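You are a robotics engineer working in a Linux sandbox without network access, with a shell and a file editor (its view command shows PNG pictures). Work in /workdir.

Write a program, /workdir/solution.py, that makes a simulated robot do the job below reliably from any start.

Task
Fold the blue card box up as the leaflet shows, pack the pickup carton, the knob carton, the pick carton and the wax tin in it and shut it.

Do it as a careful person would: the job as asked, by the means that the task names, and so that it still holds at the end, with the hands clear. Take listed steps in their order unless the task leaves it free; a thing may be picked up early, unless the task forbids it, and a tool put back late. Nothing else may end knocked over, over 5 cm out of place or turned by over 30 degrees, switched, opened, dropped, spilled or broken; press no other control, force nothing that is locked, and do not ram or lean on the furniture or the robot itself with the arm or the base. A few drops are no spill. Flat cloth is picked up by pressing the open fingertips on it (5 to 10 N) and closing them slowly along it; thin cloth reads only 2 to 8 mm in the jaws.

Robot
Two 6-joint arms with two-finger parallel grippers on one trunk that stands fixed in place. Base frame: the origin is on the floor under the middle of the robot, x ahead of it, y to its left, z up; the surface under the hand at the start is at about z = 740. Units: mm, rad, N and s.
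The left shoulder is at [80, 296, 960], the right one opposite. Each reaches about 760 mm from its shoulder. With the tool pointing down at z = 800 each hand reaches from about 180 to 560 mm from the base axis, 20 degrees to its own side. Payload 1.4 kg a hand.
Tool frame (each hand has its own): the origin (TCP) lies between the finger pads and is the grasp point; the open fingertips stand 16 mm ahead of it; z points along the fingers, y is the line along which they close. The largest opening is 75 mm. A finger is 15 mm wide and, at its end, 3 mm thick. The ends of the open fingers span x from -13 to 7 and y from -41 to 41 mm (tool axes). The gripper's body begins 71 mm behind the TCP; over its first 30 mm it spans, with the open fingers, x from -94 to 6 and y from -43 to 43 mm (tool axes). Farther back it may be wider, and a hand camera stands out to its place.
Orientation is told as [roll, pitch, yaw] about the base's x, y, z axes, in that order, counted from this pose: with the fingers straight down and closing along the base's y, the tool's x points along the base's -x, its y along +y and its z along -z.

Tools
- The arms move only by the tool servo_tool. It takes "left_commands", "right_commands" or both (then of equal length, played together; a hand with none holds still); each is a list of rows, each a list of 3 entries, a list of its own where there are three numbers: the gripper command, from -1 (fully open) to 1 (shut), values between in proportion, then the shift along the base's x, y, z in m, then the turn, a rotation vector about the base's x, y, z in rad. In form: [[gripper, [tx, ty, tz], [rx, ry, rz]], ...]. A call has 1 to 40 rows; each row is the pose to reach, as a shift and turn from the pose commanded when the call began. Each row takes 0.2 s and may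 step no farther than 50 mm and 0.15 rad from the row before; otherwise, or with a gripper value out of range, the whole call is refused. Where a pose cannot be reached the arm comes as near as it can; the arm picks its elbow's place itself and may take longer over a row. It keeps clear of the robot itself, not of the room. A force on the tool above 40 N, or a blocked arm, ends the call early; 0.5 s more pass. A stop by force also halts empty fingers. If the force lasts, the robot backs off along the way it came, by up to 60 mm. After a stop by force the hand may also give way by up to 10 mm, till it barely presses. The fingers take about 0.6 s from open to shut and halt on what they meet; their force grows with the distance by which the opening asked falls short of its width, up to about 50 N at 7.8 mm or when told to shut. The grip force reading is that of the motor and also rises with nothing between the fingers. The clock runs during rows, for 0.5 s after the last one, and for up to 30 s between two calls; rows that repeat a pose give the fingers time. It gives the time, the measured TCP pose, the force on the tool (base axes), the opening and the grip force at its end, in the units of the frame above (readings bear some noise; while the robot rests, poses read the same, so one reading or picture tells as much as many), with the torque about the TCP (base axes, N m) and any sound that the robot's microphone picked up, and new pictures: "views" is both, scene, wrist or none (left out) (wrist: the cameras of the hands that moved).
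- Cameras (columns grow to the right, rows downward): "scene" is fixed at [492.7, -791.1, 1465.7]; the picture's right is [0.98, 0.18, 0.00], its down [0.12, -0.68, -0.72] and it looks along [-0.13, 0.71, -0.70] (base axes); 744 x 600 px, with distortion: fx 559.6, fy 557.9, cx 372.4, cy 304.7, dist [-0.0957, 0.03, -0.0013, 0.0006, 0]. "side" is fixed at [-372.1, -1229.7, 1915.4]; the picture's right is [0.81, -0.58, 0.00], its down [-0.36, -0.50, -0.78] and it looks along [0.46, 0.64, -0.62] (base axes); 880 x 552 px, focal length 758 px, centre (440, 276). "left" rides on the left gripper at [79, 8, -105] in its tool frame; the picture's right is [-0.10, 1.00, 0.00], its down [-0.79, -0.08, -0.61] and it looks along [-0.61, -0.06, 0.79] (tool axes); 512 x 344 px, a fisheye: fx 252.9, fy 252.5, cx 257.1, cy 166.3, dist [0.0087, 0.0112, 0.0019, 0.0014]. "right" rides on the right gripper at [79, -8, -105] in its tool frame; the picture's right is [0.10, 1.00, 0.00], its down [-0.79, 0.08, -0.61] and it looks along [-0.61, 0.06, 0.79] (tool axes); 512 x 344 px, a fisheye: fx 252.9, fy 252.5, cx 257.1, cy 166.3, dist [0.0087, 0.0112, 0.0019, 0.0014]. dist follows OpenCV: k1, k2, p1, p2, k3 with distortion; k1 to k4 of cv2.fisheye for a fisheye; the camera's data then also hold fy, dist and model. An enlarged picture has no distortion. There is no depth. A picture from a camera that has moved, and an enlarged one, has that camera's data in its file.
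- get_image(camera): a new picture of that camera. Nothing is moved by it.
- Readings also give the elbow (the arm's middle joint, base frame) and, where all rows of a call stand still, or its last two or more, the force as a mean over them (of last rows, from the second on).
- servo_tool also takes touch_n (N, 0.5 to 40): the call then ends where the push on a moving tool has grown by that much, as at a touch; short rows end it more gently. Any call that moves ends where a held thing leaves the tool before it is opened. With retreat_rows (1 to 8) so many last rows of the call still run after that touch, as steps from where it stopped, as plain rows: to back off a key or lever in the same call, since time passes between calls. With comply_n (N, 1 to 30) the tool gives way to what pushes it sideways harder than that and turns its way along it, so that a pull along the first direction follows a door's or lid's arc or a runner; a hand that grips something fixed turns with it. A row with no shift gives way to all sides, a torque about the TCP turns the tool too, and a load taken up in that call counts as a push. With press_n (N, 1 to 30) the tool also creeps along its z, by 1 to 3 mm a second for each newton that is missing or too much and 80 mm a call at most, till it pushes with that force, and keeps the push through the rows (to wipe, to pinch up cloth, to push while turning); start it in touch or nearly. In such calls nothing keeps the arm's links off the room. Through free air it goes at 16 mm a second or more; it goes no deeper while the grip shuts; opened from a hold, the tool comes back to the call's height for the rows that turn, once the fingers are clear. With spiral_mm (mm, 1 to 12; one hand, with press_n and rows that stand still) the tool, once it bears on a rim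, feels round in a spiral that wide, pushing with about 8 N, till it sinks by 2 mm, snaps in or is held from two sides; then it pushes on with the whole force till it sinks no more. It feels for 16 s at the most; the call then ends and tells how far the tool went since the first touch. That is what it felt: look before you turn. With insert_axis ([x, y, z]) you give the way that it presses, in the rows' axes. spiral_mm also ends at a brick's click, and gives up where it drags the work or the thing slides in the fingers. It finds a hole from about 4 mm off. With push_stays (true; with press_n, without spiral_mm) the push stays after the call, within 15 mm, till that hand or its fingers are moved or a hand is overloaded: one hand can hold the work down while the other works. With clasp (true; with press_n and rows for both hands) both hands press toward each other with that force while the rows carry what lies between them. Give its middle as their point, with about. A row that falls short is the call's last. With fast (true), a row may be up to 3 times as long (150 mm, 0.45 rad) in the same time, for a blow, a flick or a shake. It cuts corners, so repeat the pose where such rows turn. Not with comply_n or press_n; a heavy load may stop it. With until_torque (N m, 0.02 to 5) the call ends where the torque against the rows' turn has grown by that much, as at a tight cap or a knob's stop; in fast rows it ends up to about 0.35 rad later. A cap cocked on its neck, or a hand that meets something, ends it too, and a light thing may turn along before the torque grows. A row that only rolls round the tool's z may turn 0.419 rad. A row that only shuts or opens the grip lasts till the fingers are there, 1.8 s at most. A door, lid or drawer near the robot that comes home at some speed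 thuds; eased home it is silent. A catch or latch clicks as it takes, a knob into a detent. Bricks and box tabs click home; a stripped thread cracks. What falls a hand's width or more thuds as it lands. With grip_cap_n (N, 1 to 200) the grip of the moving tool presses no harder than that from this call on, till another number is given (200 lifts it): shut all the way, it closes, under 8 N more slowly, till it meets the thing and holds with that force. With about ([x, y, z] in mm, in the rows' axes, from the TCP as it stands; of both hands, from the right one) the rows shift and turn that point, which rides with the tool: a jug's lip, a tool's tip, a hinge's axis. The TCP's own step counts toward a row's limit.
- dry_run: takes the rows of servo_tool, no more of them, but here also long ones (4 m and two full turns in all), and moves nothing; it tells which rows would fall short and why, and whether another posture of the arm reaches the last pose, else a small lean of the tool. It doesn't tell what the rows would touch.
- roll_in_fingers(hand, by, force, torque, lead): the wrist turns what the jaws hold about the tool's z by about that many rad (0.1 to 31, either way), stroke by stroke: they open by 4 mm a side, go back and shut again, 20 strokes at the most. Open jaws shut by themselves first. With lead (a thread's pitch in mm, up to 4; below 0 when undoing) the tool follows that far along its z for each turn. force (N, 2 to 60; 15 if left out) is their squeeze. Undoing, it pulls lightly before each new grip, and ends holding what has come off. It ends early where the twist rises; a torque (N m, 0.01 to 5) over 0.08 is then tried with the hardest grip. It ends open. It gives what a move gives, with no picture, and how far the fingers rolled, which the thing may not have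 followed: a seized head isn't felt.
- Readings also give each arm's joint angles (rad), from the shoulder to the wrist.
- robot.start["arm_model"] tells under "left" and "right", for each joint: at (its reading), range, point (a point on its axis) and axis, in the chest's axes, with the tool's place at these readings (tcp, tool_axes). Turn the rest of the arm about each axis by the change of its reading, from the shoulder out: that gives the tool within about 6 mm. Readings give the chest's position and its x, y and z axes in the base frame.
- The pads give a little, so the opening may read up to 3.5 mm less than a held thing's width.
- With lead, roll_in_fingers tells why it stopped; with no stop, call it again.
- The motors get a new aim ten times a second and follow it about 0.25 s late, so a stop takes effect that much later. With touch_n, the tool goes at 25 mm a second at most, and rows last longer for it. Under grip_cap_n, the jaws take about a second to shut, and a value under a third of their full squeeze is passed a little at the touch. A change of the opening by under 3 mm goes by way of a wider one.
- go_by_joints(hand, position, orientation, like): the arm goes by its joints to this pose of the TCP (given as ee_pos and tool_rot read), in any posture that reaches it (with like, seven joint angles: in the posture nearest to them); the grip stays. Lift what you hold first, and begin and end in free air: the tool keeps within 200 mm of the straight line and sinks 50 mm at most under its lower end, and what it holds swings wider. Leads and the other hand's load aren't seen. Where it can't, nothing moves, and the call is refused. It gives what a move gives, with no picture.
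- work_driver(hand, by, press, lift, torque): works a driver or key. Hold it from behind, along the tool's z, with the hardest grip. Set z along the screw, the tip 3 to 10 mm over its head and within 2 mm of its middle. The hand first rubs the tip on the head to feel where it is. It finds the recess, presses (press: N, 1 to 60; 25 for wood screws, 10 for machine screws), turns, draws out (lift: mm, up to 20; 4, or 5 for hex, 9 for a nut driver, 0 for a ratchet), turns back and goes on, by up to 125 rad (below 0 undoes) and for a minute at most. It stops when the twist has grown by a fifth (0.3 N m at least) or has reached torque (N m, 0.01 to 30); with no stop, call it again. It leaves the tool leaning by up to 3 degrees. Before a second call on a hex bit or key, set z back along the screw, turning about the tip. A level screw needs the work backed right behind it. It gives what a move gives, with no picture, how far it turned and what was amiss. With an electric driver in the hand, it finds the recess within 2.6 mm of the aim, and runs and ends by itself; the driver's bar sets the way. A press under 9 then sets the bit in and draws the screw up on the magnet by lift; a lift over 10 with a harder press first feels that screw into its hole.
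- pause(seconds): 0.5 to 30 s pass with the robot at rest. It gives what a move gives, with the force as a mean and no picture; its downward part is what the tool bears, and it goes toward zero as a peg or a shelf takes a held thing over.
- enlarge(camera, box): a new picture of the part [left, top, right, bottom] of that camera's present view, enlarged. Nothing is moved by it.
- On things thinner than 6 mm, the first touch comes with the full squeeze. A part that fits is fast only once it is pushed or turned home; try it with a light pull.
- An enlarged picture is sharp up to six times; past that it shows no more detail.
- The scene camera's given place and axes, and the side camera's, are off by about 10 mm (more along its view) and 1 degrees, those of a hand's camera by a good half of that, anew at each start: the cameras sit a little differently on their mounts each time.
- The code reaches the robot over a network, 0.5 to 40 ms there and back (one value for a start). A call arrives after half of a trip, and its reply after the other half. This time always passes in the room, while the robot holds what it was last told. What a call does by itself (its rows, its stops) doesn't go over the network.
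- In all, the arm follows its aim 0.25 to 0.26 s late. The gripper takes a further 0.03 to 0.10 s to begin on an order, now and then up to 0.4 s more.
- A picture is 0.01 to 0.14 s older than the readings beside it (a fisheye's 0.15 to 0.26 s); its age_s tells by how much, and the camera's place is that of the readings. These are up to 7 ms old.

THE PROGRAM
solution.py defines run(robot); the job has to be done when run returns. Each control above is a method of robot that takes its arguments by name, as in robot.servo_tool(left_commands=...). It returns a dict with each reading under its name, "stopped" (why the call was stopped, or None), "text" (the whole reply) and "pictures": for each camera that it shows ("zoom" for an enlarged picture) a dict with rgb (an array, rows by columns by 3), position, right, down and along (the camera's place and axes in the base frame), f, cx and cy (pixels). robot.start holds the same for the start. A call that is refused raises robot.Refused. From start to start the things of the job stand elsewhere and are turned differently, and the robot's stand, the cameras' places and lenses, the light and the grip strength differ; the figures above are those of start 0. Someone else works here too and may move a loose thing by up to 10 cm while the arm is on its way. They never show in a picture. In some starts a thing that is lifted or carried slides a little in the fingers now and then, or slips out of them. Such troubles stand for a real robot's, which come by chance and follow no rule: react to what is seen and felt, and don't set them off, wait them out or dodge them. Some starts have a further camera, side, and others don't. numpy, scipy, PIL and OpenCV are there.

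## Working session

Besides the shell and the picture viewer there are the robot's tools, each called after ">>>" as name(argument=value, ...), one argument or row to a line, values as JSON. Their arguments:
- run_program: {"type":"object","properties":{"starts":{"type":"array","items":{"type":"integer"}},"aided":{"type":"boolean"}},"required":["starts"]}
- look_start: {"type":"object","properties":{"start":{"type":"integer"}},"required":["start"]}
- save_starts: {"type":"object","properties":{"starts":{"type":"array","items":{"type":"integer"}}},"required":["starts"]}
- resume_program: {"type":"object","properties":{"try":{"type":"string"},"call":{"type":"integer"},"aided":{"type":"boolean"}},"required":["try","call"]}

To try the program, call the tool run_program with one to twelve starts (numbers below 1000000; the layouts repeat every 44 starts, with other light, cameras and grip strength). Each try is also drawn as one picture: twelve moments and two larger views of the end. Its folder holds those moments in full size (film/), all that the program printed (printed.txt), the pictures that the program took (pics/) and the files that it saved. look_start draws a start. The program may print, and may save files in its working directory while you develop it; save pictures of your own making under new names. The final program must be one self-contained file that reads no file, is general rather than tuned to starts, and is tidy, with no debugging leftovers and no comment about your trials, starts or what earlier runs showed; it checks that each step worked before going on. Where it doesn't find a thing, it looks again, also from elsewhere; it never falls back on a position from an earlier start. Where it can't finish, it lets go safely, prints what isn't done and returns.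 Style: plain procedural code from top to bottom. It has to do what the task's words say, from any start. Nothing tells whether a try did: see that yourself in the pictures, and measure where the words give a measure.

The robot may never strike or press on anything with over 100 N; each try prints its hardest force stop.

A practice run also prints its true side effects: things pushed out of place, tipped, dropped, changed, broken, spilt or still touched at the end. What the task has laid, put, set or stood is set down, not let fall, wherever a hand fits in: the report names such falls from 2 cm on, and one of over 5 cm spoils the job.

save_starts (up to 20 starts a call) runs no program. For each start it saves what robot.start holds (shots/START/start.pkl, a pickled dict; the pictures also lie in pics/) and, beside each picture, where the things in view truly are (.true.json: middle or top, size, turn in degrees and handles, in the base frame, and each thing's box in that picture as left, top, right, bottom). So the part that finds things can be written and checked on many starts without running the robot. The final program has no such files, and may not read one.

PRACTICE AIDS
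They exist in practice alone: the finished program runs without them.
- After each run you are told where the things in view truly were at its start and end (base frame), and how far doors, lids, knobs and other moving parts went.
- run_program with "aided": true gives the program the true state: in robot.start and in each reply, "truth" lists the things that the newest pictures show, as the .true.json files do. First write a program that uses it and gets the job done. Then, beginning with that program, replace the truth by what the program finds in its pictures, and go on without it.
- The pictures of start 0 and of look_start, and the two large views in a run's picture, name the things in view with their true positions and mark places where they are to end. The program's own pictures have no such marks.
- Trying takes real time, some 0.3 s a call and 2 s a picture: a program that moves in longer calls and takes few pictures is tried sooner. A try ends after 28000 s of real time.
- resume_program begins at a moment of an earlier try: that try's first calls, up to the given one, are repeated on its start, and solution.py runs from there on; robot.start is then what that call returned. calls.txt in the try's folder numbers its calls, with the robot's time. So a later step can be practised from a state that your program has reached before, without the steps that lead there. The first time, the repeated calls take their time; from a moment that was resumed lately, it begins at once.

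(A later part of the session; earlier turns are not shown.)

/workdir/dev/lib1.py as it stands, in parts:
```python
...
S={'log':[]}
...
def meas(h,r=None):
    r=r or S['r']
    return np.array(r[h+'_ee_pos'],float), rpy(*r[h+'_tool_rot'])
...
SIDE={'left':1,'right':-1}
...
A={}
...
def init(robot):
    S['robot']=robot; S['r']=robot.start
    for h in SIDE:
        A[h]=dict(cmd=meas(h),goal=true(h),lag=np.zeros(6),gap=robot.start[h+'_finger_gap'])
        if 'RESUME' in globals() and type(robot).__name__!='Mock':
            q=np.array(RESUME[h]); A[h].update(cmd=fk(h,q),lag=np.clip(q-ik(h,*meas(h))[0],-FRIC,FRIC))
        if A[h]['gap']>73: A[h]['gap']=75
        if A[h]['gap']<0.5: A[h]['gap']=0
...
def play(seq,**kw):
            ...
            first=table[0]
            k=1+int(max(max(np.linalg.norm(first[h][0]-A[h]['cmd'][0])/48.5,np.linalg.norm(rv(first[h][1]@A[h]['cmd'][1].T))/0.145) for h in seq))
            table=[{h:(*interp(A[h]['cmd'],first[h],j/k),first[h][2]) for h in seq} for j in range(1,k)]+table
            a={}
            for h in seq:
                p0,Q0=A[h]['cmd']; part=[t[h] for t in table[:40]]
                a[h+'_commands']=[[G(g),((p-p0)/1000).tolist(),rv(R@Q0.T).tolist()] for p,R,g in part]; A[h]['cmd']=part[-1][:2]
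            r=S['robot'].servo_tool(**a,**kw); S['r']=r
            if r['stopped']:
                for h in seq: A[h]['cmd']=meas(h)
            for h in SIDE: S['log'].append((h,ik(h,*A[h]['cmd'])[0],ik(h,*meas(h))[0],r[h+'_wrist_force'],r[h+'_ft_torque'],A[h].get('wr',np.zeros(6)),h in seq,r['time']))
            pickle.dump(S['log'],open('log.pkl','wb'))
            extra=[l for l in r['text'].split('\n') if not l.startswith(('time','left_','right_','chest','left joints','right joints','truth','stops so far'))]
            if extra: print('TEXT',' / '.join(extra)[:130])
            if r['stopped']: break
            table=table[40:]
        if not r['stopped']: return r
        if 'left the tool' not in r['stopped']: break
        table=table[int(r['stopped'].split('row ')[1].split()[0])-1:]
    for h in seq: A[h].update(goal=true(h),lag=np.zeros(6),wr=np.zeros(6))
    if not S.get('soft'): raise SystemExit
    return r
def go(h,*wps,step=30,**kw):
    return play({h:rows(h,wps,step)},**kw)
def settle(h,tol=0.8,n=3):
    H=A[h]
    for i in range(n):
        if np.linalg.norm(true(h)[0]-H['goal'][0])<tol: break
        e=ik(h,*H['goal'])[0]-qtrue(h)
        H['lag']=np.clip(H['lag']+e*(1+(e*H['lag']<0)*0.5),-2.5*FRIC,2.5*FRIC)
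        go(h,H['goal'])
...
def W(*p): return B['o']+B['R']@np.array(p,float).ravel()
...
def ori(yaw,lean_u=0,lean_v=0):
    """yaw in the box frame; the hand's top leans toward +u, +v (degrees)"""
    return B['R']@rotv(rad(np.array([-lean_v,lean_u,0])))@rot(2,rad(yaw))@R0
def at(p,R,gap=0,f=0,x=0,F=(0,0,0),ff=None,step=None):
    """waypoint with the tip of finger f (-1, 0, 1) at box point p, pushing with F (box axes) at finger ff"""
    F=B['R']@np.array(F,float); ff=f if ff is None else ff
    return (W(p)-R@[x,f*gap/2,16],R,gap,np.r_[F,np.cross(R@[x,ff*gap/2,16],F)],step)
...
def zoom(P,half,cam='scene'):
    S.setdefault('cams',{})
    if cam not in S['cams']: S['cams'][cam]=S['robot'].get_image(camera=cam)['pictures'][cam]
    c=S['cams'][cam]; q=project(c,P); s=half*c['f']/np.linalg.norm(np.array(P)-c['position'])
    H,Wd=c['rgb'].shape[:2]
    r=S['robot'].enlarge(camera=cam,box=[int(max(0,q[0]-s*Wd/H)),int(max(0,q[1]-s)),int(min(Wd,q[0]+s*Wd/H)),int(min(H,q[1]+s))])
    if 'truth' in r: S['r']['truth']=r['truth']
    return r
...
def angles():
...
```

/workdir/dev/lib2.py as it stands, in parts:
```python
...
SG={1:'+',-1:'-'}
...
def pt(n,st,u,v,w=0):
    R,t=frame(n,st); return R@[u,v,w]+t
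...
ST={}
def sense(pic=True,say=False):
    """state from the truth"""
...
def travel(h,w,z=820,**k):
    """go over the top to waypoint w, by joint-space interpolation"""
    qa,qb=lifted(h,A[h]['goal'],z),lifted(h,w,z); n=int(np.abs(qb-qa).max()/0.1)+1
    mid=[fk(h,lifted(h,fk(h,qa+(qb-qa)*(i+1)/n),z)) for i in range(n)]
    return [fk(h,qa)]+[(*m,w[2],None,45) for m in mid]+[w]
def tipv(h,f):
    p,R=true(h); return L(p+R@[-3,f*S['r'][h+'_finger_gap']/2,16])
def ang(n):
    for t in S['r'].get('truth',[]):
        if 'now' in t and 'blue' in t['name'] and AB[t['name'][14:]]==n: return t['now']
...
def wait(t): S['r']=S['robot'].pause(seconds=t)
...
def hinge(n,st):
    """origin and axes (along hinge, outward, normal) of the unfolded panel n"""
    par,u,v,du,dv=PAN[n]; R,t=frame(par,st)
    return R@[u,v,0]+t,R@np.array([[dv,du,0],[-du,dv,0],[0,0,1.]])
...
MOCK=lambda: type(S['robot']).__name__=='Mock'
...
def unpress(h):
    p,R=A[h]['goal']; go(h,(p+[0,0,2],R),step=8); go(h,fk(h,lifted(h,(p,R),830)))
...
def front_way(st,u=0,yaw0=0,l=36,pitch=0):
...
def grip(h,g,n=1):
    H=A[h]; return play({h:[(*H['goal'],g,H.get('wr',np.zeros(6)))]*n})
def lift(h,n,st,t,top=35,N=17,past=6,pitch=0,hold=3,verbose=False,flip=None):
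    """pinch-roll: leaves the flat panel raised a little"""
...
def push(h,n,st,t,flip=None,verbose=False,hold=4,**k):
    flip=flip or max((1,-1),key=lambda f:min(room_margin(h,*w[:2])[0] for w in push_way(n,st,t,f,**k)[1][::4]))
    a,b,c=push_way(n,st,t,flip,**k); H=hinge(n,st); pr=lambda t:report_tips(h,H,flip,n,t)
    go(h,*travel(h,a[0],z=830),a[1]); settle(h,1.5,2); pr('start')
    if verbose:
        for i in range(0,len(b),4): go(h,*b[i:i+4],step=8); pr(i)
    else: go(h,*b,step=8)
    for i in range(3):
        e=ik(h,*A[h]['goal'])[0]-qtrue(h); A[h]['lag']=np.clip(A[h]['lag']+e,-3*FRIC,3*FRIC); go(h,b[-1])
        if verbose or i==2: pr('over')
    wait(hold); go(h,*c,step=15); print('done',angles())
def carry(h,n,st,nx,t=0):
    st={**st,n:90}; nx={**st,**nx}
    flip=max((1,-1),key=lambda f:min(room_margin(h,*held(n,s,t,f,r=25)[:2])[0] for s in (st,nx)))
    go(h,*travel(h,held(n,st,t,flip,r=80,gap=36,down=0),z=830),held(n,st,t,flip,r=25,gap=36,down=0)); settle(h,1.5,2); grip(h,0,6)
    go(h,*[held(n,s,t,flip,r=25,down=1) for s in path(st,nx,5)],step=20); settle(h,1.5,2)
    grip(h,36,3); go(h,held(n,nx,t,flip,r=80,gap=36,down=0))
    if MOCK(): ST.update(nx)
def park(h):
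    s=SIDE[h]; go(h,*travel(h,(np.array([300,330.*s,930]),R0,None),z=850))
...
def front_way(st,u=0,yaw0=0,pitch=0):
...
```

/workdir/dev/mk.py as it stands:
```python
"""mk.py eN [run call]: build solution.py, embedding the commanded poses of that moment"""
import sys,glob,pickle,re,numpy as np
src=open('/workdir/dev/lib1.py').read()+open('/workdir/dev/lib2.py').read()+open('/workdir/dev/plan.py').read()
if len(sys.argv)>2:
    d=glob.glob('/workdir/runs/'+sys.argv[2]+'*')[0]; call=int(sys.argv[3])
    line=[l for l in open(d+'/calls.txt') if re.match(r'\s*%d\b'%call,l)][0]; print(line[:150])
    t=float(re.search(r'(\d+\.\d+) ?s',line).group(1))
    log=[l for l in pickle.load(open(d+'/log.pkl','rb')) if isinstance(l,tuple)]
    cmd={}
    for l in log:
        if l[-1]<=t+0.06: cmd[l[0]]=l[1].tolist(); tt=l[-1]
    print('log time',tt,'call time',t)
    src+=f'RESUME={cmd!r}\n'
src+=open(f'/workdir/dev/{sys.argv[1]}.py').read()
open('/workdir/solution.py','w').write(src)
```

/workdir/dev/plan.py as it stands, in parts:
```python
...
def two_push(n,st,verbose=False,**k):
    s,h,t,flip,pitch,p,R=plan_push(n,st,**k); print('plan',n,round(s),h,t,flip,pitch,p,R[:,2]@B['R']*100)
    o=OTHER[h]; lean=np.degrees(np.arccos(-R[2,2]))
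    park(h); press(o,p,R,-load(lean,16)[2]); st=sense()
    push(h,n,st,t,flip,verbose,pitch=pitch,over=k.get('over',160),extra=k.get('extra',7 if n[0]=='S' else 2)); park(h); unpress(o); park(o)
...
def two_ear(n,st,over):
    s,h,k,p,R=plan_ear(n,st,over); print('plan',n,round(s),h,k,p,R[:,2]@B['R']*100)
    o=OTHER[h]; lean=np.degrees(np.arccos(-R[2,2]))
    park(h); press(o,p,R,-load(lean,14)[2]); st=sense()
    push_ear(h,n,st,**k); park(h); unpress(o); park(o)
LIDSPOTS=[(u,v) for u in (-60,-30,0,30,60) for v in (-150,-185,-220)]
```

```bash
cd /workdir && sed -n 152,162p runs/051_start0/calls.txt | tr '\n' ';'; python3 - <<'EOF'
s=open('/workdir/dev/lib1.py').read()
s=s.replace("""            if r['stopped']:
                for h in seq: A[h]['cmd']=meas(h)
""","""            if r['stopped']:
                for h in SIDE:
                    if h not in seq and np.any(A[h].get('wr',0)):
                        table=[{**t,h:(*A[h]['cmd'],A[h]['gap'])} for t in table]; seq={**seq,h:None}
                    A[h]['cmd']=meas(h)
""")
open('/workdir/dev/lib1.py','w').write(s)
EOF
cat > dev/e17.py <<'EOF'
def run(robot):
    init(robot); h='left'; st=sense(False)
    if MOCK():
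        ST.update(x=380,y=-105,th=-8); st=sense(); go(h,*travel(h,front_way(st)[0][-1]))
    W_,down=front_way(st,u=0)
    def pr(i): print(i,tipv(h,-1)[1:],S['r'][h+'_finger_gap'],S['r'][h+'_finger_force'],round(S['r'][h+'_wrist_force'][2]),*[f'{n}{ang(n)}' for n in ('FW','WT','IW')],angles()[:22] if 'box' in angles() else '')
    go(h,down(7,38,0),step=6); settle(h,1.5,2); pr('down')
    for g in (28,18,11): go(h,down(7,g,2),step=3); pr(g)
    grip(h,0,5); pr('squeeze')
    go(h,down(4,0,22),step=3); pr('load')
    grip(h,7,3); pr('7'); wait(1); pr('7')
    grip(h,10.5,3); pr('ease'); wait(1); pr('ease')
    go(h,down(3,10.5,0),step=3)
    grip(h,24,3); pr('open'); grip(h,40,2); pr('open'); p,R=A[h]['goal']; go(h,(p+[0,0,70],R)); grip(h,0,4); pr('up')
    R=ori(0); go(h,at((0,76.5,62),R,0,x=-3)); settle(h); go(h,at((0,76.5,52),R,0,x=-3),step=4); pr('touch')
    for N in (15,28): go(h,at((0,76.5,54),R,0,x=-3,F=(0,0,-N)),step=4); pr('press')
    unpress(h); pr('up'); zoom(W(0,70,40),110); park(h)
EOF
python3 dev/mk.py e17 051 156 && python3 dev/mock.py | grep -E 'plan|mock|tight|LIMIT|Error'
```

```text
152 302.6 s servo_tool;153 303.3 s servo_tool;154 304.6 s servo_tool;155 306.6 s servo_tool;156 307.5 s servo_tool;157 308.2 s servo_tool;158 309.0 s servo_tool;159 310.2 s servo_tool;160 311.5 s servo_tool;161 312.9 s servo_tool;162 314.1 s servo_tool;156 307.5 s servo_tool

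log time 307.5 call time 307.5
mock ok 26 calls 35 s
tight (call: arms, body) {2: (-5, 99), 3: (-2, 99), 4: (-4, 99), 5: (0, 99), 6: (4, 99), 12: (5, 99), 13: (5, 99), 14: (5, 99), 22: (5, 99), 24: (5, 99), 26: (-4, 99)}
```

>>> resume_program(
  try="runs/051_start0",
  call=156,
  aided=true,
)

```text
start 0: the program ran to its end; ended at 346 s after 30 calls; force stops 0; side effects: none; picture: runs/052_start0/film.png
truly, at the start (base frame, mm): blue card box middle [354.0, -99.0, 741.0], turned -155.0 degrees; pickup carton middle [388.0, 181.0, 753.0], turned -76.0 degrees; blue card box inside top [355.0, -100.0, 743.0], turned -155.0 degrees; knob carton middle [244.0, 146.0, 752.0], turned -35.0 degrees; pick carton middle [293.0, 256.0, 749.0], turned 123.0 degrees; wax tin middle [518.0, 220.0, 749.0], turned 92.0 degrees; blue card box right front ear middle [192.0, -56.0, 741.0], turned to -0.0 degrees (shut 90.0, open 0.0); blue card box right side middle [238.0, -153.0, 741.0], turned to -0.0 degrees (shut 90.0, open 0.0); blue card box front wall middle [308.0, -1.0, 741.0], turned to -0.0 degrees (shut 90.0, open 0.0); blue card box wall top middle [295.0, 26.0, 741.0], turned to 0.0 degrees (shut 90.0, open 0.0); new roller middle [338.0, 360.0, 758.0], turned -70.0 degrees; blue card box inner wall middle [283.0, 53.0, 741.0], turned to 0.0 degrees (shut 90.0, open 0.0); blue card box right back ear middle [284.0, -250.0, 741.0], turned to 0.0 degrees (shut 90.0, open 0.0); blue card box back wall middle [400.0, -196.0, 741.0], turned to -0.0 degrees (shut 90.0, open 0.0); crank middle [353.0, 485.0, 805.0], turned -90.0 degrees; blue card box left front ear middle [424.0, 53.0, 741.0], turned to -0.0 degrees (shut 90.0, open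 0.0)
truly, at the end (base frame, mm): blue card box middle [383.0, -100.0, 742.0], turned 171.0 degrees; pickup carton middle [388.0, 181.0, 753.0], turned -76.0 degrees; blue card box inside top [383.0, -102.0, 743.0], turned 171.0 degrees; knob carton middle [244.0, 146.0, 752.0], turned -35.0 degrees; pick carton middle [293.0, 256.0, 749.0], turned 123.0 degrees; wax tin middle [518.0, 220.0, 749.0], turned 92.0 degrees; new roller middle [338.0, 360.0, 758.0], turned -70.0 degrees; blue card box lid middle [349.0, -309.0, 741.0], turned to 0.0 degrees (shut 90.0, open 0.0); blue card box right lid wing middle [232.0, -293.0, 742.0], turned to 0.1 degrees (shut 90.0, open 0.0); crank middle [353.0, 485.0, 805.0], turned -90.0 degrees; blue card box lid flap middle [333.0, -406.0, 742.0], turned to 0.0 degrees (shut 90.0, open 0.0); blue card box right back ear middle [248.0, -181.0, 768.0], turned to -38.2 degrees (shut 90.0, open 0.0); red thumb nut middle [353.0, 520.0, 813.0], turned -90.0 degrees; small black nut middle [376.0, 487.0, 779.0], turned -90.0 degrees; blue card box back wall middle [365.0, -207.0, 742.0], turned to -0.0 degrees (shut 90.0, open 0.0); white spacer middle [353.0, 520.0, 802.0], turned -93.0 degrees
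truly, parts that move: blue card box right front ear turns from 90 (shut) to 0 (open) degrees: -0 at the start, -0 to 89.6 on the way, 89.6 at the end; blue card box right side turns from 90 (shut) to 0 (open) degrees: -0 at the start, -0 to 90 on the way, 90 at the end; blue card box front wall turns from 90 (shut) to 0 (open) degrees: -0 at the start, -0 to 90 on the way, 89.5 at the end; blue card box wall top turns from 90 (shut) to 0 (open) degrees: 0 at the start, 0 to 97.1 on the way, 94.7 at the end; blue card box inner wall turns from 90 (shut) to 0 (open) degrees: 0 at the start, 0 to 109.4 on the way, 84.5 at the end; blue card box right back ear turns from 90 (shut) to 0 (open) degrees: 0 at the start, -38.4 to 0 on the way, -38.2 at the end; blue card box back wall turns from 90 (shut) to 0 (open) degrees: -0 at the start, -1.1 to 0.7 on the way, -0 at the end; blue card box left front ear turns from 90 (shut) to 0 (open) degrees: -0 at the start, -0 to 89.6 on the way, 89.6 at the end
down [45.1  9.8] 38.2 2.1 5 FW88.5 WT96.5 IW49.5 | box[2. 1. 1.] 0 t0 I
TEXT stopped in row 2 (left hand): the held thing left the tool; the commanded pose is now the measured one
28 [53.3  3. ] 31.9 2.9 2 FW88.7 WT96.0 IW58.0 | box[2. 2. 2.] -1 t0 
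18 [61.6  4.1] 19.5 16.7 0 FW88.9 WT79.5 IW88.5 | box[ 3. -2.  2.] -1 
11 [68.9  2.3] 11.2 11.2 0 FW89.7 WT69.8 IW107.3 | box[ 2. -3.  1.] -1 
squeeze [73.8  2. ] 8.5 40.8 -1 FW90.0 WT70.8 IW109.4 | box[ 4. -0.  2.] -1 
load [75.  -1.3] 8.5 40.5 19 FW89.9 WT71.5 IW108.7 | box[ 4. -0.  2.] -1 
7 [75.1 -1.5] 8.8 12.1 18 FW89.9 WT72.0 IW108.1 | box[ 4. -0.  2.] -1 
7 [75.1 -1.5] 8.8 12.6 18 FW89.9 WT72.2 IW108.0 | box[ 4. -0.  2.] -1 
ease [75.1 -1.9] 10.3 1.0 18 FW89.8 WT73.2 IW106.9 | box[4. 1. 2.] -1 t1 
ease [75.1 -1.9] 10.2 0.9 19 FW89.8 WT73.5 IW106.7 | box[4. 1. 2.] -1 t0 
open [66.   4.5] 24.4 0.2 1 FW89.7 WT75.9 IW103.1 | box[3. 2. 1.] -1 t0 
open [58.4  4.8] 40.4 0.0 0 FW89.7 WT75.9 IW103.1 | box[3. 2. 1.] -1 t0 
up [80.7 72.4] 0.0 35.0 -2 FW89.7 WT75.9 IW103.1 | box[3. 2. 1.] -1 t0 
TEXT heard: click, click
touch [73.4 53.5] 0.0 34.9 4 FW89.6 WT80.8 IW98.3 | box[3. 2. 2.] -1 t0 
press [74.4 50.5] 0.0 35.4 15 FW89.5 WT83.8 IW95.3 | box[3. 2. 2.] -1 t0 
press [75.5 46. ] 0.0 35.1 26 FW89.6 WT94.7 IW84.6 | box[3. 2. 2.] -1 t0 
up [77.  84.6] 0.0 35.1 -2 FW89.5 WT94.7 IW84.5 | box[1. 4. 2.] 0 t0 W
```

```bash
cd /workdir && tail -1 runs/052_start0/calls.txt; cat > dev/e18.py <<'EOF'
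def run(robot):
    init(robot); h='left'; st=sense(False)
    if MOCK(): ST.update(x=383,y=-100,th=-9); park('right')
    ST.update({'FW':90,'WT':88,'IW':92,'FE+':90,'FE-':90,'S+':90,'S-':90,'BE+':-13,'BE-':-38}); st=sense()
    carry('left','FW',st,dict(x=385,y=0,th=0),t=0); st=sense(say=True)
    for n in ('BE+','BE-'): two_ear(n,st,130); st=sense()
    for s in (1,-1):
        n='W'+SG[s]
        t=float((pt('LID',st,0,-222)-hinge(n,st)[0])@hinge(n,st)[1][:,0])
        lift('right',n,st,t,top=38); st=sense()
        two_push(n,st,spots=LIDSPOTS,ts=(t-20,t,t+20),over=135); st=sense()
    lift('right','FL',st,0,top=40); st=sense()
    two_push('FL',st,spots=LIDSPOTS,over=168); st=sense(say=True)
EOF
python3 dev/mk.py e18 052 186 && python3 dev/mock.py | grep -E 'plan|mock|tight|LIMIT|Error'
```

```text
186 345.9 s servo_tool
186 345.9 s servo_tool

log time 345.9 call time 345.9
plan BE+ 24 right {'yaw0': 0, 'lean': 20, 'pitch': 0, 'over': 130} (30, 0) [ 22.4 -12.9 -96.6]
plan BE- 17 right {'yaw0': 0, 'lean': 35, 'pitch': 30, 'over': 130} (-65, 0) [ 12.9 -22.4 -96.6]
plan W+ 24 right 222.0 1 0 (-60, -150) [ 12.9 -22.4 -96.6]
plan W- 20 right -222.0 -1 0 (60, -150) [ 23.5 -40.7 -88.3]
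plan FL 22 right -45 -1 0 (-60, -150) [ 12.9 -22.4 -96.6]
mock ok 147 calls 271 s
tight (call: arms, body) {19: (5, 99), 33: (24, 5), 35: (-1, 34)}
```

>>> resume_program(
  try="runs/052_start0",
  call=186,
  aided=true,
)

```text
start 0: the program ran to its end; ended at 670 s after 163 calls; force stops 0; side effects: none; picture: runs/053_start0/film.png
truly, at the start (base frame, mm): blue card box middle [354.0, -99.0, 741.0], turned -155.0 degrees; pickup carton middle [388.0, 181.0, 753.0], turned -76.0 degrees; blue card box inside top [355.0, -100.0, 743.0], turned -155.0 degrees; knob carton middle [244.0, 146.0, 752.0], turned -35.0 degrees; pick carton middle [293.0, 256.0, 749.0], turned 123.0 degrees; wax tin middle [518.0, 220.0, 749.0], turned 92.0 degrees; blue card box right front ear middle [192.0, -56.0, 741.0], turned to -0.0 degrees (shut 90.0, open 0.0); blue card box right side middle [238.0, -153.0, 741.0], turned to -0.0 degrees (shut 90.0, open 0.0); blue card box front wall middle [308.0, -1.0, 741.0], turned to -0.0 degrees (shut 90.0, open 0.0); blue card box wall top middle [295.0, 26.0, 741.0], turned to 0.0 degrees (shut 90.0, open 0.0); new roller middle [338.0, 360.0, 758.0], turned -70.0 degrees; blue card box inner wall middle [283.0, 53.0, 741.0], turned to 0.0 degrees (shut 90.0, open 0.0); blue card box right back ear middle [284.0, -250.0, 741.0], turned to 0.0 degrees (shut 90.0, open 0.0); blue card box back wall middle [400.0, -196.0, 741.0], turned to -0.0 degrees (shut 90.0, open 0.0); crank middle [353.0, 485.0, 805.0], turned -90.0 degrees; blue card box left front ear middle [424.0, 53.0, 741.0], turned to -0.0 degrees (shut 90.0, open 0.0)
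truly, at the end (base frame, mm): blue card box middle [381.0, 9.0, 742.0], turned -178.0 degrees; pickup carton middle [388.0, 181.0, 753.0], turned -76.0 degrees; blue card box inside top [381.0, 7.0, 743.0], turned -178.0 degrees; knob carton middle [244.0, 146.0, 752.0], turned -35.0 degrees; pick carton middle [293.0, 256.0, 749.0], turned 123.0 degrees; wax tin middle [518.0, 220.0, 749.0], turned 92.0 degrees; new roller middle [338.0, 360.0, 758.0], turned -70.0 degrees; blue card box lid flap middle [390.0, -274.0, 763.0], turned to 101.5 degrees (shut 90.0, open 0.0); crank middle [353.0, 485.0, 805.0], turned -90.0 degrees; blue card box right lid wing middle [279.0, -209.0, 759.0], turned to 56.7 degrees (shut 90.0, open 0.0); red thumb nut middle [353.0, 520.0, 813.0], turned -90.0 degrees; small black nut middle [376.0, 487.0, 779.0], turned -90.0 degrees; white spacer middle [353.0, 520.0, 802.0], turned -93.0 degrees; brass guide roller middle [376.0, 487.0, 767.0], turned -90.0 degrees; blue card box lid middle [387.0, -202.0, 741.0], turned to 0.1 degrees (shut 90.0, open 0.0); rusty roller middle [353.0, 520.0, 778.0], turned -90.0 degrees
truly, parts that move: blue card box right front ear turns from 90 (shut) to 0 (open) degrees: -0 at the start, -0 to 89.6 on the way, 89.6 at the end; blue card box right side turns from 90 (shut) to 0 (open) degrees: -0 at the start, -0 to 90 on the way, 89.5 at the end; blue card box front wall turns from 90 (shut) to 0 (open) degrees: -0 at the start, -0 to 90 on the way, 89.5 at the end; blue card box wall top turns from 90 (shut) to 0 (open) degrees: 0 at the start, 0 to 97.1 on the way, 92.9 at the end; blue card box inner wall turns from 90 (shut) to 0 (open) degrees: 0 at the start, 0 to 109.4 on the way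, 86.3 at the end; blue card box right back ear turns from 90 (shut) to 0 (open) degrees: 0 at the start, -53.9 to 130.2 on the way, 74.1 at the end; blue card box back wall turns from 90 (shut) to 0 (open) degrees: -0 at the start, -1.1 to 0.7 on the way, -0.1 at the end; blue card box left front ear turns from 90 (shut) to 0 (open) degrees: -0 at the start, -0 to 89.6 on the way, 89.6 at the end
ST x=385 y=4 BE-=-38 FW=90 WT=93 IW=86 FE+=90 FE-=90 S+=90 S-=90 BE+=-13
plan BE+ 24 right {'yaw0': 0, 'lean': 20, 'pitch': 0, 'over': 130} (30, 0) [ 22.6 -12.5 -96.6]
over | BE+129.0 S+89.6 IW85.9 FW89.5 WT93.3 FE+89.6 FE-89.6 S-90.0
done | IW85.9 BE+73.7 S+89.6 FW89.5 WT93.3 FE+89.6 FE-89.6 S-90.0
plan BE- 16 right {'yaw0': 0, 'lean': 35, 'pitch': 30, 'over': 130} (-65, 0) [ 13.3 -22.2 -96.6]
over | BE-129.0 S-89.5 FE-89.6 IW86.2 FW89.5 WT93.1 BE+73.7 FE+89.6
done | S-89.5 BE-74.5 FE-89.6 IW86.2 FW89.5 WT93.0 BE+56.7
top:g39.6 f0.1 l37.4 o[28.8 24.4] i[-2.6  0.4] e3.0
plan W+ 24 right 222.0 1 0 (-60, -150) [ 13.3 -22.2 -96.6]
start:g59.5 f0.1 l0.0 o[52.6 -0.9] i[-6.9 -0.9] e3.0
over:g29.5 f0.0 l-9.1 o[-65.4  12.9] i[-94.6  17.6] e16.6
done | box[ 5. -5.  2.] -3 t0 BE-74.4 W+16.6 BE+56.9 S-89.6 S+89.5 FE-89.6
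top:g41.7 f6.8 l37.4 o[33.8 25.3] i[ 0.7 -0.1] e41.6
plan W- 20 right -221.99999999999997 -1 0 (0, -150) [  2.5 -46.9 -88.3]
start:g60.4 f0.0 l0.4 o[53.4  2.9] i[-7.   2.5] e19.0
over:g30.1 f0.1 l-6.5 o[-48.5  20.8] i[-78.4  24.2] e74.0
done | W-56.5 BE+57.0 BE-74.3 W+16.6 S+89.5 S-89.5 IW86.3
top:g40.5 f10.5 l38.6 o[32.7 25.9] i[1.  0.7] e42.5
plan FL 22 right -45 -1 0 (-60, -150) [ 23.1 -11.8 -96.6]
start:g58.2 f0.1 l-0.1 o[50.1  1.4] i[-8.1  1.6] e18.3
over:g29.8 f0.1 l-3.8 o[-42.5   3.1] i[-72.3   5. ] e172.0
done | box[-12.   8.   2.] 5 t0 BE-74.1 W-56.7 FL101.5 W+16.5 BE+57.2 S-89.5 S+89.5 FE-89.6
ST x=381 y=9 th=2 W-=57 FL=102 BE-=74 W+=16 FW=90 WT=93 IW=86 FE+=90 FE-=90 S+=90 S-=90 BE+=57
```

```bash
cd /workdir && awk '$4=="pause"||$4=="enlarge"{printf "%s:%s:%s ", $1,$2,$4}' runs/053_start0/calls.txt | tr ' ' '\n' | tail -26 | tr '\n' ' '; python3 dev/mont.py last '*zoom' 4 400 0.75 4:16
```

```text
167:320.9:pause 169:323.6:pause 185:342.4:enlarge 188:346.0:enlarge 196:358.3:enlarge 203:367.8:enlarge 208:382.4:pause 214:395.1:enlarge 221:407.0:enlarge 227:424.8:pause 233:438.5:enlarge 249:466.8:pause 252:469.3:enlarge 257:486.4:enlarge 264:503.6:pause 270:520.3:enlarge 285:546.9:pause 288:549.4:enlarge 295:567.6:enlarge 303:585.9:pause 309:600.7:enlarge 325:625.2:pause 328:627.7:enlarge 335:641.0:enlarge 343:656.6:pause 349:669.5:enlarge /workdir/runs/053_start0 11
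```

View /tmp/m.png

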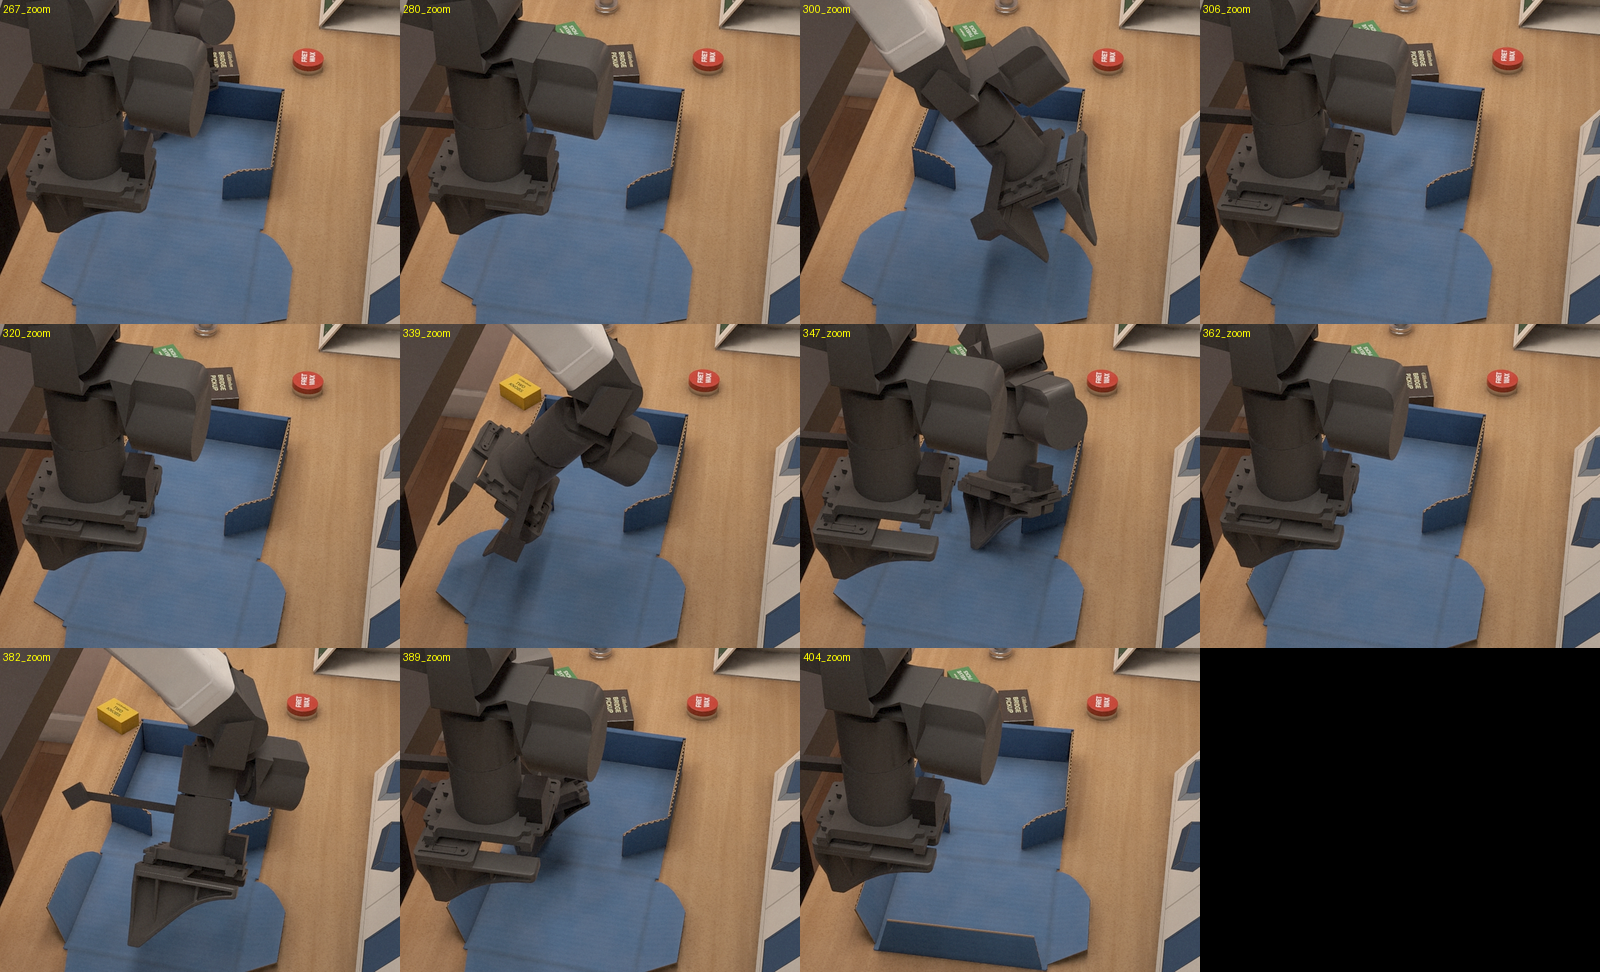

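```bash
cd /workdir && cat > dev/e19.py <<'EOF'
def run(robot):
    init(robot); h='left'; st=sense(False)
    if MOCK(): ST.update(x=385,y=4,th=0); park('right'); park('left')
    ST.update({'FW':90,'WT':88,'IW':92,'FE+':90,'FE-':90,'S+':90,'S-':90,'BE+':57,'BE-':74}); st=sense(say=True)
    for s in (1,-1):
        n='W'+SG[s]
        t=float((pt('LID',st,0,-222)-hinge(n,st)[0])@hinge(n,st)[1][:,0])
        lift('right',n,st,t,top=38,verbose=s>0); st=sense()
        if s<0: two_push(n,st,True,spots=LIDSPOTS,ts=(t-20,t,t+20),over=135); st=sense()
EOF
sed -i 's/for i in range(0,len(b),4): go(h,\*b\[i:i+4\],step=8); pr(i)/for i in range(0,len(b),2): go(h,*b[i:i+2],step=8); pr(i)/' dev/lib2.py
python3 dev/mk.py e19 053 233 && python3 dev/mock.py | grep -E 'plan|mock|tight|LIMIT|Error'
```

```text
233 438.5 s enlarge

log time 438.5 call time 438.5
plan W- 20 right -222.0 -1 0 (0, -150) [ -0.  -46.9 -88.3]
mock ok 64 calls 106 s
tight (call: arms, body) {}
```

>>> resume_program(
  try="runs/053_start0",
  call=233,
  aided=true,
)

```text
start 0: the program ran to its end; ended at 554 s after 69 calls; force stops 0; side effects: none; picture: runs/054_start0/film.png
truly, at the start (base frame, mm): blue card box middle [354.0, -99.0, 741.0], turned -155.0 degrees; pickup carton middle [388.0, 181.0, 753.0], turned -76.0 degrees; blue card box inside top [355.0, -100.0, 743.0], turned -155.0 degrees; knob carton middle [244.0, 146.0, 752.0], turned -35.0 degrees; pick carton middle [293.0, 256.0, 749.0], turned 123.0 degrees; wax tin middle [518.0, 220.0, 749.0], turned 92.0 degrees; blue card box right front ear middle [192.0, -56.0, 741.0], turned to -0.0 degrees (shut 90.0, open 0.0); blue card box right side middle [238.0, -153.0, 741.0], turned to -0.0 degrees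 (shut 90.0, open 0.0); blue card box front wall middle [308.0, -1.0, 741.0], turned to -0.0 degrees (shut 90.0, open 0.0); blue card box wall top middle [295.0, 26.0, 741.0], turned to 0.0 degrees (shut 90.0, open 0.0); new roller middle [338.0, 360.0, 758.0], turned -70.0 degrees; blue card box inner wall middle [283.0, 53.0, 741.0], turned to 0.0 degrees (shut 90.0, open 0.0); blue card box right back ear middle [284.0, -250.0, 741.0], turned to 0.0 degrees (shut 90.0, open 0.0); blue card box back wall middle [400.0, -196.0, 741.0], turned to -0.0 degrees (shut 90.0, open 0.0); crank middle [353.0, 485.0, 805.0], turned -90.0 degrees; blue card box left front ear middle [424.0, 53.0, 741.0], turned to -0.0 degrees (shut 90.0, open 0.0)
truly, at the end (base frame, mm): blue card box middle [387.0, 5.0, 742.0], turned 180.0 degrees; pickup carton middle [388.0, 181.0, 753.0], turned -76.0 degrees; blue card box inside top [387.0, 3.0, 743.0], turned 180.0 degrees; knob carton middle [244.0, 146.0, 752.0], turned -35.0 degrees; pick carton middle [293.0, 256.0, 749.0], turned 123.0 degrees; wax tin middle [518.0, 220.0, 749.0], turned 92.0 degrees; new roller middle [338.0, 360.0, 758.0], turned -70.0 degrees; crank middle [353.0, 485.0, 805.0], turned -90.0 degrees; blue card box right lid wing middle [279.0, -210.0, 759.0], turned to 56.5 degrees (shut 90.0, open 0.0); blue card box lid flap middle [387.0, -305.0, 742.0], turned to 0.2 degrees (shut 90.0, open 0.0); red thumb nut middle [353.0, 520.0, 813.0], turned -90.0 degrees; small black nut middle [376.0, 487.0, 779.0], turned -90.0 degrees; white spacer middle [353.0, 520.0, 802.0], turned -93.0 degrees; brass guide roller middle [376.0, 487.0, 767.0], turned -90.0 degrees; blue card box lid middle [387.0, -207.0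, 741.0], turned to 0.1 degrees (shut 90.0, open 0.0); rusty roller middle [353.0, 520.0, 778.0], turned -90.0 degrees
truly, parts that move: blue card box right front ear turns from 90 (shut) to 0 (open) degrees: -0 at the start, -0 to -0 on the way, -0 at the end; blue card box right side turns from 90 (shut) to 0 (open) degrees: -0 at the start, -0 to 90 on the way, 89.5 at the end; blue card box front wall turns from 90 (shut) to 0 (open) degrees: -0 at the start, -0 to 89.6 on the way, 89.5 at the end; blue card box wall top turns from 90 (shut) to 0 (open) degrees: 0 at the start, 0 to 94.7 on the way, 92.9 at the end; blue card box inner wall turns from 90 (shut) to 0 (open) degrees: 0 at the start, 0 to 86.3 on the way, 86.3 at the end; blue card box right back ear turns from 90 (shut) to 0 (open) degrees: 0 at the start, -53.9 to 130.2 on the way, 74.3 at the end; blue card box back wall turns from 90 (shut) to 0 (open) degrees: -0 at the start, -0.9 to 0.3 on the way, -0.1 at the end; blue card box left front ear turns from 90 (shut) to 0 (open) degrees: -0 at the start, -0 to -0 on the way, -0 at the end
ST x=385 y=4 WT=88 FW=90 IW=92 FE+=90 FE-=90 S+=90 S-=90 BE+=57 BE-=74
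down:g67.0 f0.1 l-2.1 o[52.6 -4.9] i[-14.4  -2.4] e0.1
0:g65.0 f3.7 l-2.2 o[51.5 -4.8] i[-13.4  -2.3] e0.1
1:g60.6 f3.1 l-2.4 o[48.4 -4.8] i[-12.2  -2.3] e0.1
2:g56.7 f0.8 l-2.7 o[46.4 -5. ] i[-10.2  -2.3] e0.0
3:g54.1 f2.4 l-2.7 o[46.6 -4.7] i[-7.5 -2.2] e0.1
4:g51.3 f5.1 l-2.5 o[46.  -4.9] i[-5.2 -2.7] e0.3
5:g47.1 f3.6 l-2.2 o[45.3 -4.3] i[-1.8 -2.5] e0.9
6:g45.3 f10.6 l-2.1 o[44.9 -4.2] i[-0.3 -2.5] e1.3
7:g42.1 f9.0 l-1.9 o[44.3 -4.1] i[ 2.2 -2.7] e1.3
top:g39.4 f0.1 l37.4 o[28.8 24.5] i[-2.5  0.5] e9.3
top:g41.1 f8.2 l37.2 o[34. 25.] i[1.3 0.1] e40.9
plan W- 20 right -222.00000000000003 -1 0 (0, -150) [ -0.  -46.9 -88.3]
start:g59.5 f0.1 l0.2 o[53.2  2.3] i[-6.3  2.1] e18.6
0:g60.0 f2.4 l0.4 o[45.8  2.5] i[-14.2   2.1] e18.8
2:g56.4 f1.7 l0.0 o[40.9 12.8] i[-15.5  12.8] e33.3
4:g50.1 f2.3 l0.1 o[36.  19.4] i[-14.1  19.3] e43.3
6:g42.4 f1.7 l0.7 o[30.7 24.5] i[-11.7  24. ] e51.8
8:g35.2 f1.7 l1.2 o[25.5 28.6] i[-9.7 27.9] e60.1
10:g30.1 f2.3 l2.6 o[19.  30.7] i[-11.   29.3] e69.2
12:g30.1 f1.9 l-1.1 o[-7.3 31.9] i[-37.4  32.5] e105.9
14:g30.1 f2.4 l-1.6 o[-16.2  29.9] i[-46.3  30.7] e120.9
16:g29.7 f0.3 l-7.1 o[-52.   31.1] i[-81.5  34.8] e84.7
18:g29.7 f0.1 l-8.9 o[-64.8  24.1] i[-94.1  28.7] e67.7
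over:g29.7 f0.1 l-7.9 o[-59.9  23.8] i[-89.3  27.9] e67.7
over:g29.7 f0.1 l-7.1 o[-52.9  21.2] i[-82.4  24.9] e67.7
over:g29.7 f0.1 l-6.6 o[-50.3  21.3] i[-79.8  24.8] e67.7
done | W-56.5 BE-74.3 BE+57.0 W+9.3 S-89.5 S+89.5 IW86.3
```

```bash
cd /workdir; ls; ls dev runs | head -120; wc -l dev/*.py
```

```text
dev
pics
runs
shots
solution.py
start0
dev:
camutil.py
coll.py
e1.py
e10.py
e11.py
e12.py
e13.py
e14.py
e15.py
e16.py
e17.py
e18.py
e19.py
e2.py
e3.py
e4.py
e5.py
e6.py
e7.py
e8.py
e9.py
flatfit.py
kin.py
lib0.py
lib1.py
lib2.py
mk.py
mock.py
mont.py
plan.py
spheres.pkl

runs:
002_start0
003_start0
004_start0
005_start0
006_start0
007_start0
008_start0
009_start0
010_start0
011_start0
012_start0
013_start0
014_start0
015_start0
016_start0
017_start0
018_start0
019_start0
020_start0
021_start0
022_start0
023_start0
024_start0
025_start0
026_start0
027_start0
028_start0
029_start0
030_start0
031_start0
032_start0
033_start0
034_start0
035_start0
036_start0
037_start0
038_start0
039_start0
040_start0
041_start0
042_start0
043_start0
044_start0
045_start0
046_start0
047_start0
048_start0
049_start0
050_start0
051_start0
052_start0
053_start0
054_start0
   27 dev/camutil.py
   17 dev/coll.py
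   19 dev/e1.py
   18 dev/e10.py
   31 dev/e11.py
   20 dev/e12.py
    8 dev/e13.py
   20 dev/e14.py
   11 dev/e15.py
   18 dev/e16.py
   17 dev/e17.py
   13 dev/e18.py
    9 dev/e19.py
   22 dev/e2.py
   14 dev/e3.py
   28 dev/e4.py
   18 dev/e5.py
   10 dev/e6.py
   13 dev/e7.py
   16 dev/e8.py
    4 dev/e9.py
   51 dev/flatfit.py
   36 dev/kin.py
   78 dev/lib0.py
  198 dev/lib1.py
  275 dev/lib2.py
   15 dev/mk.py
   39 dev/mock.py
   25 dev/mont.py
  132 dev/plan.py
 1202 total
```

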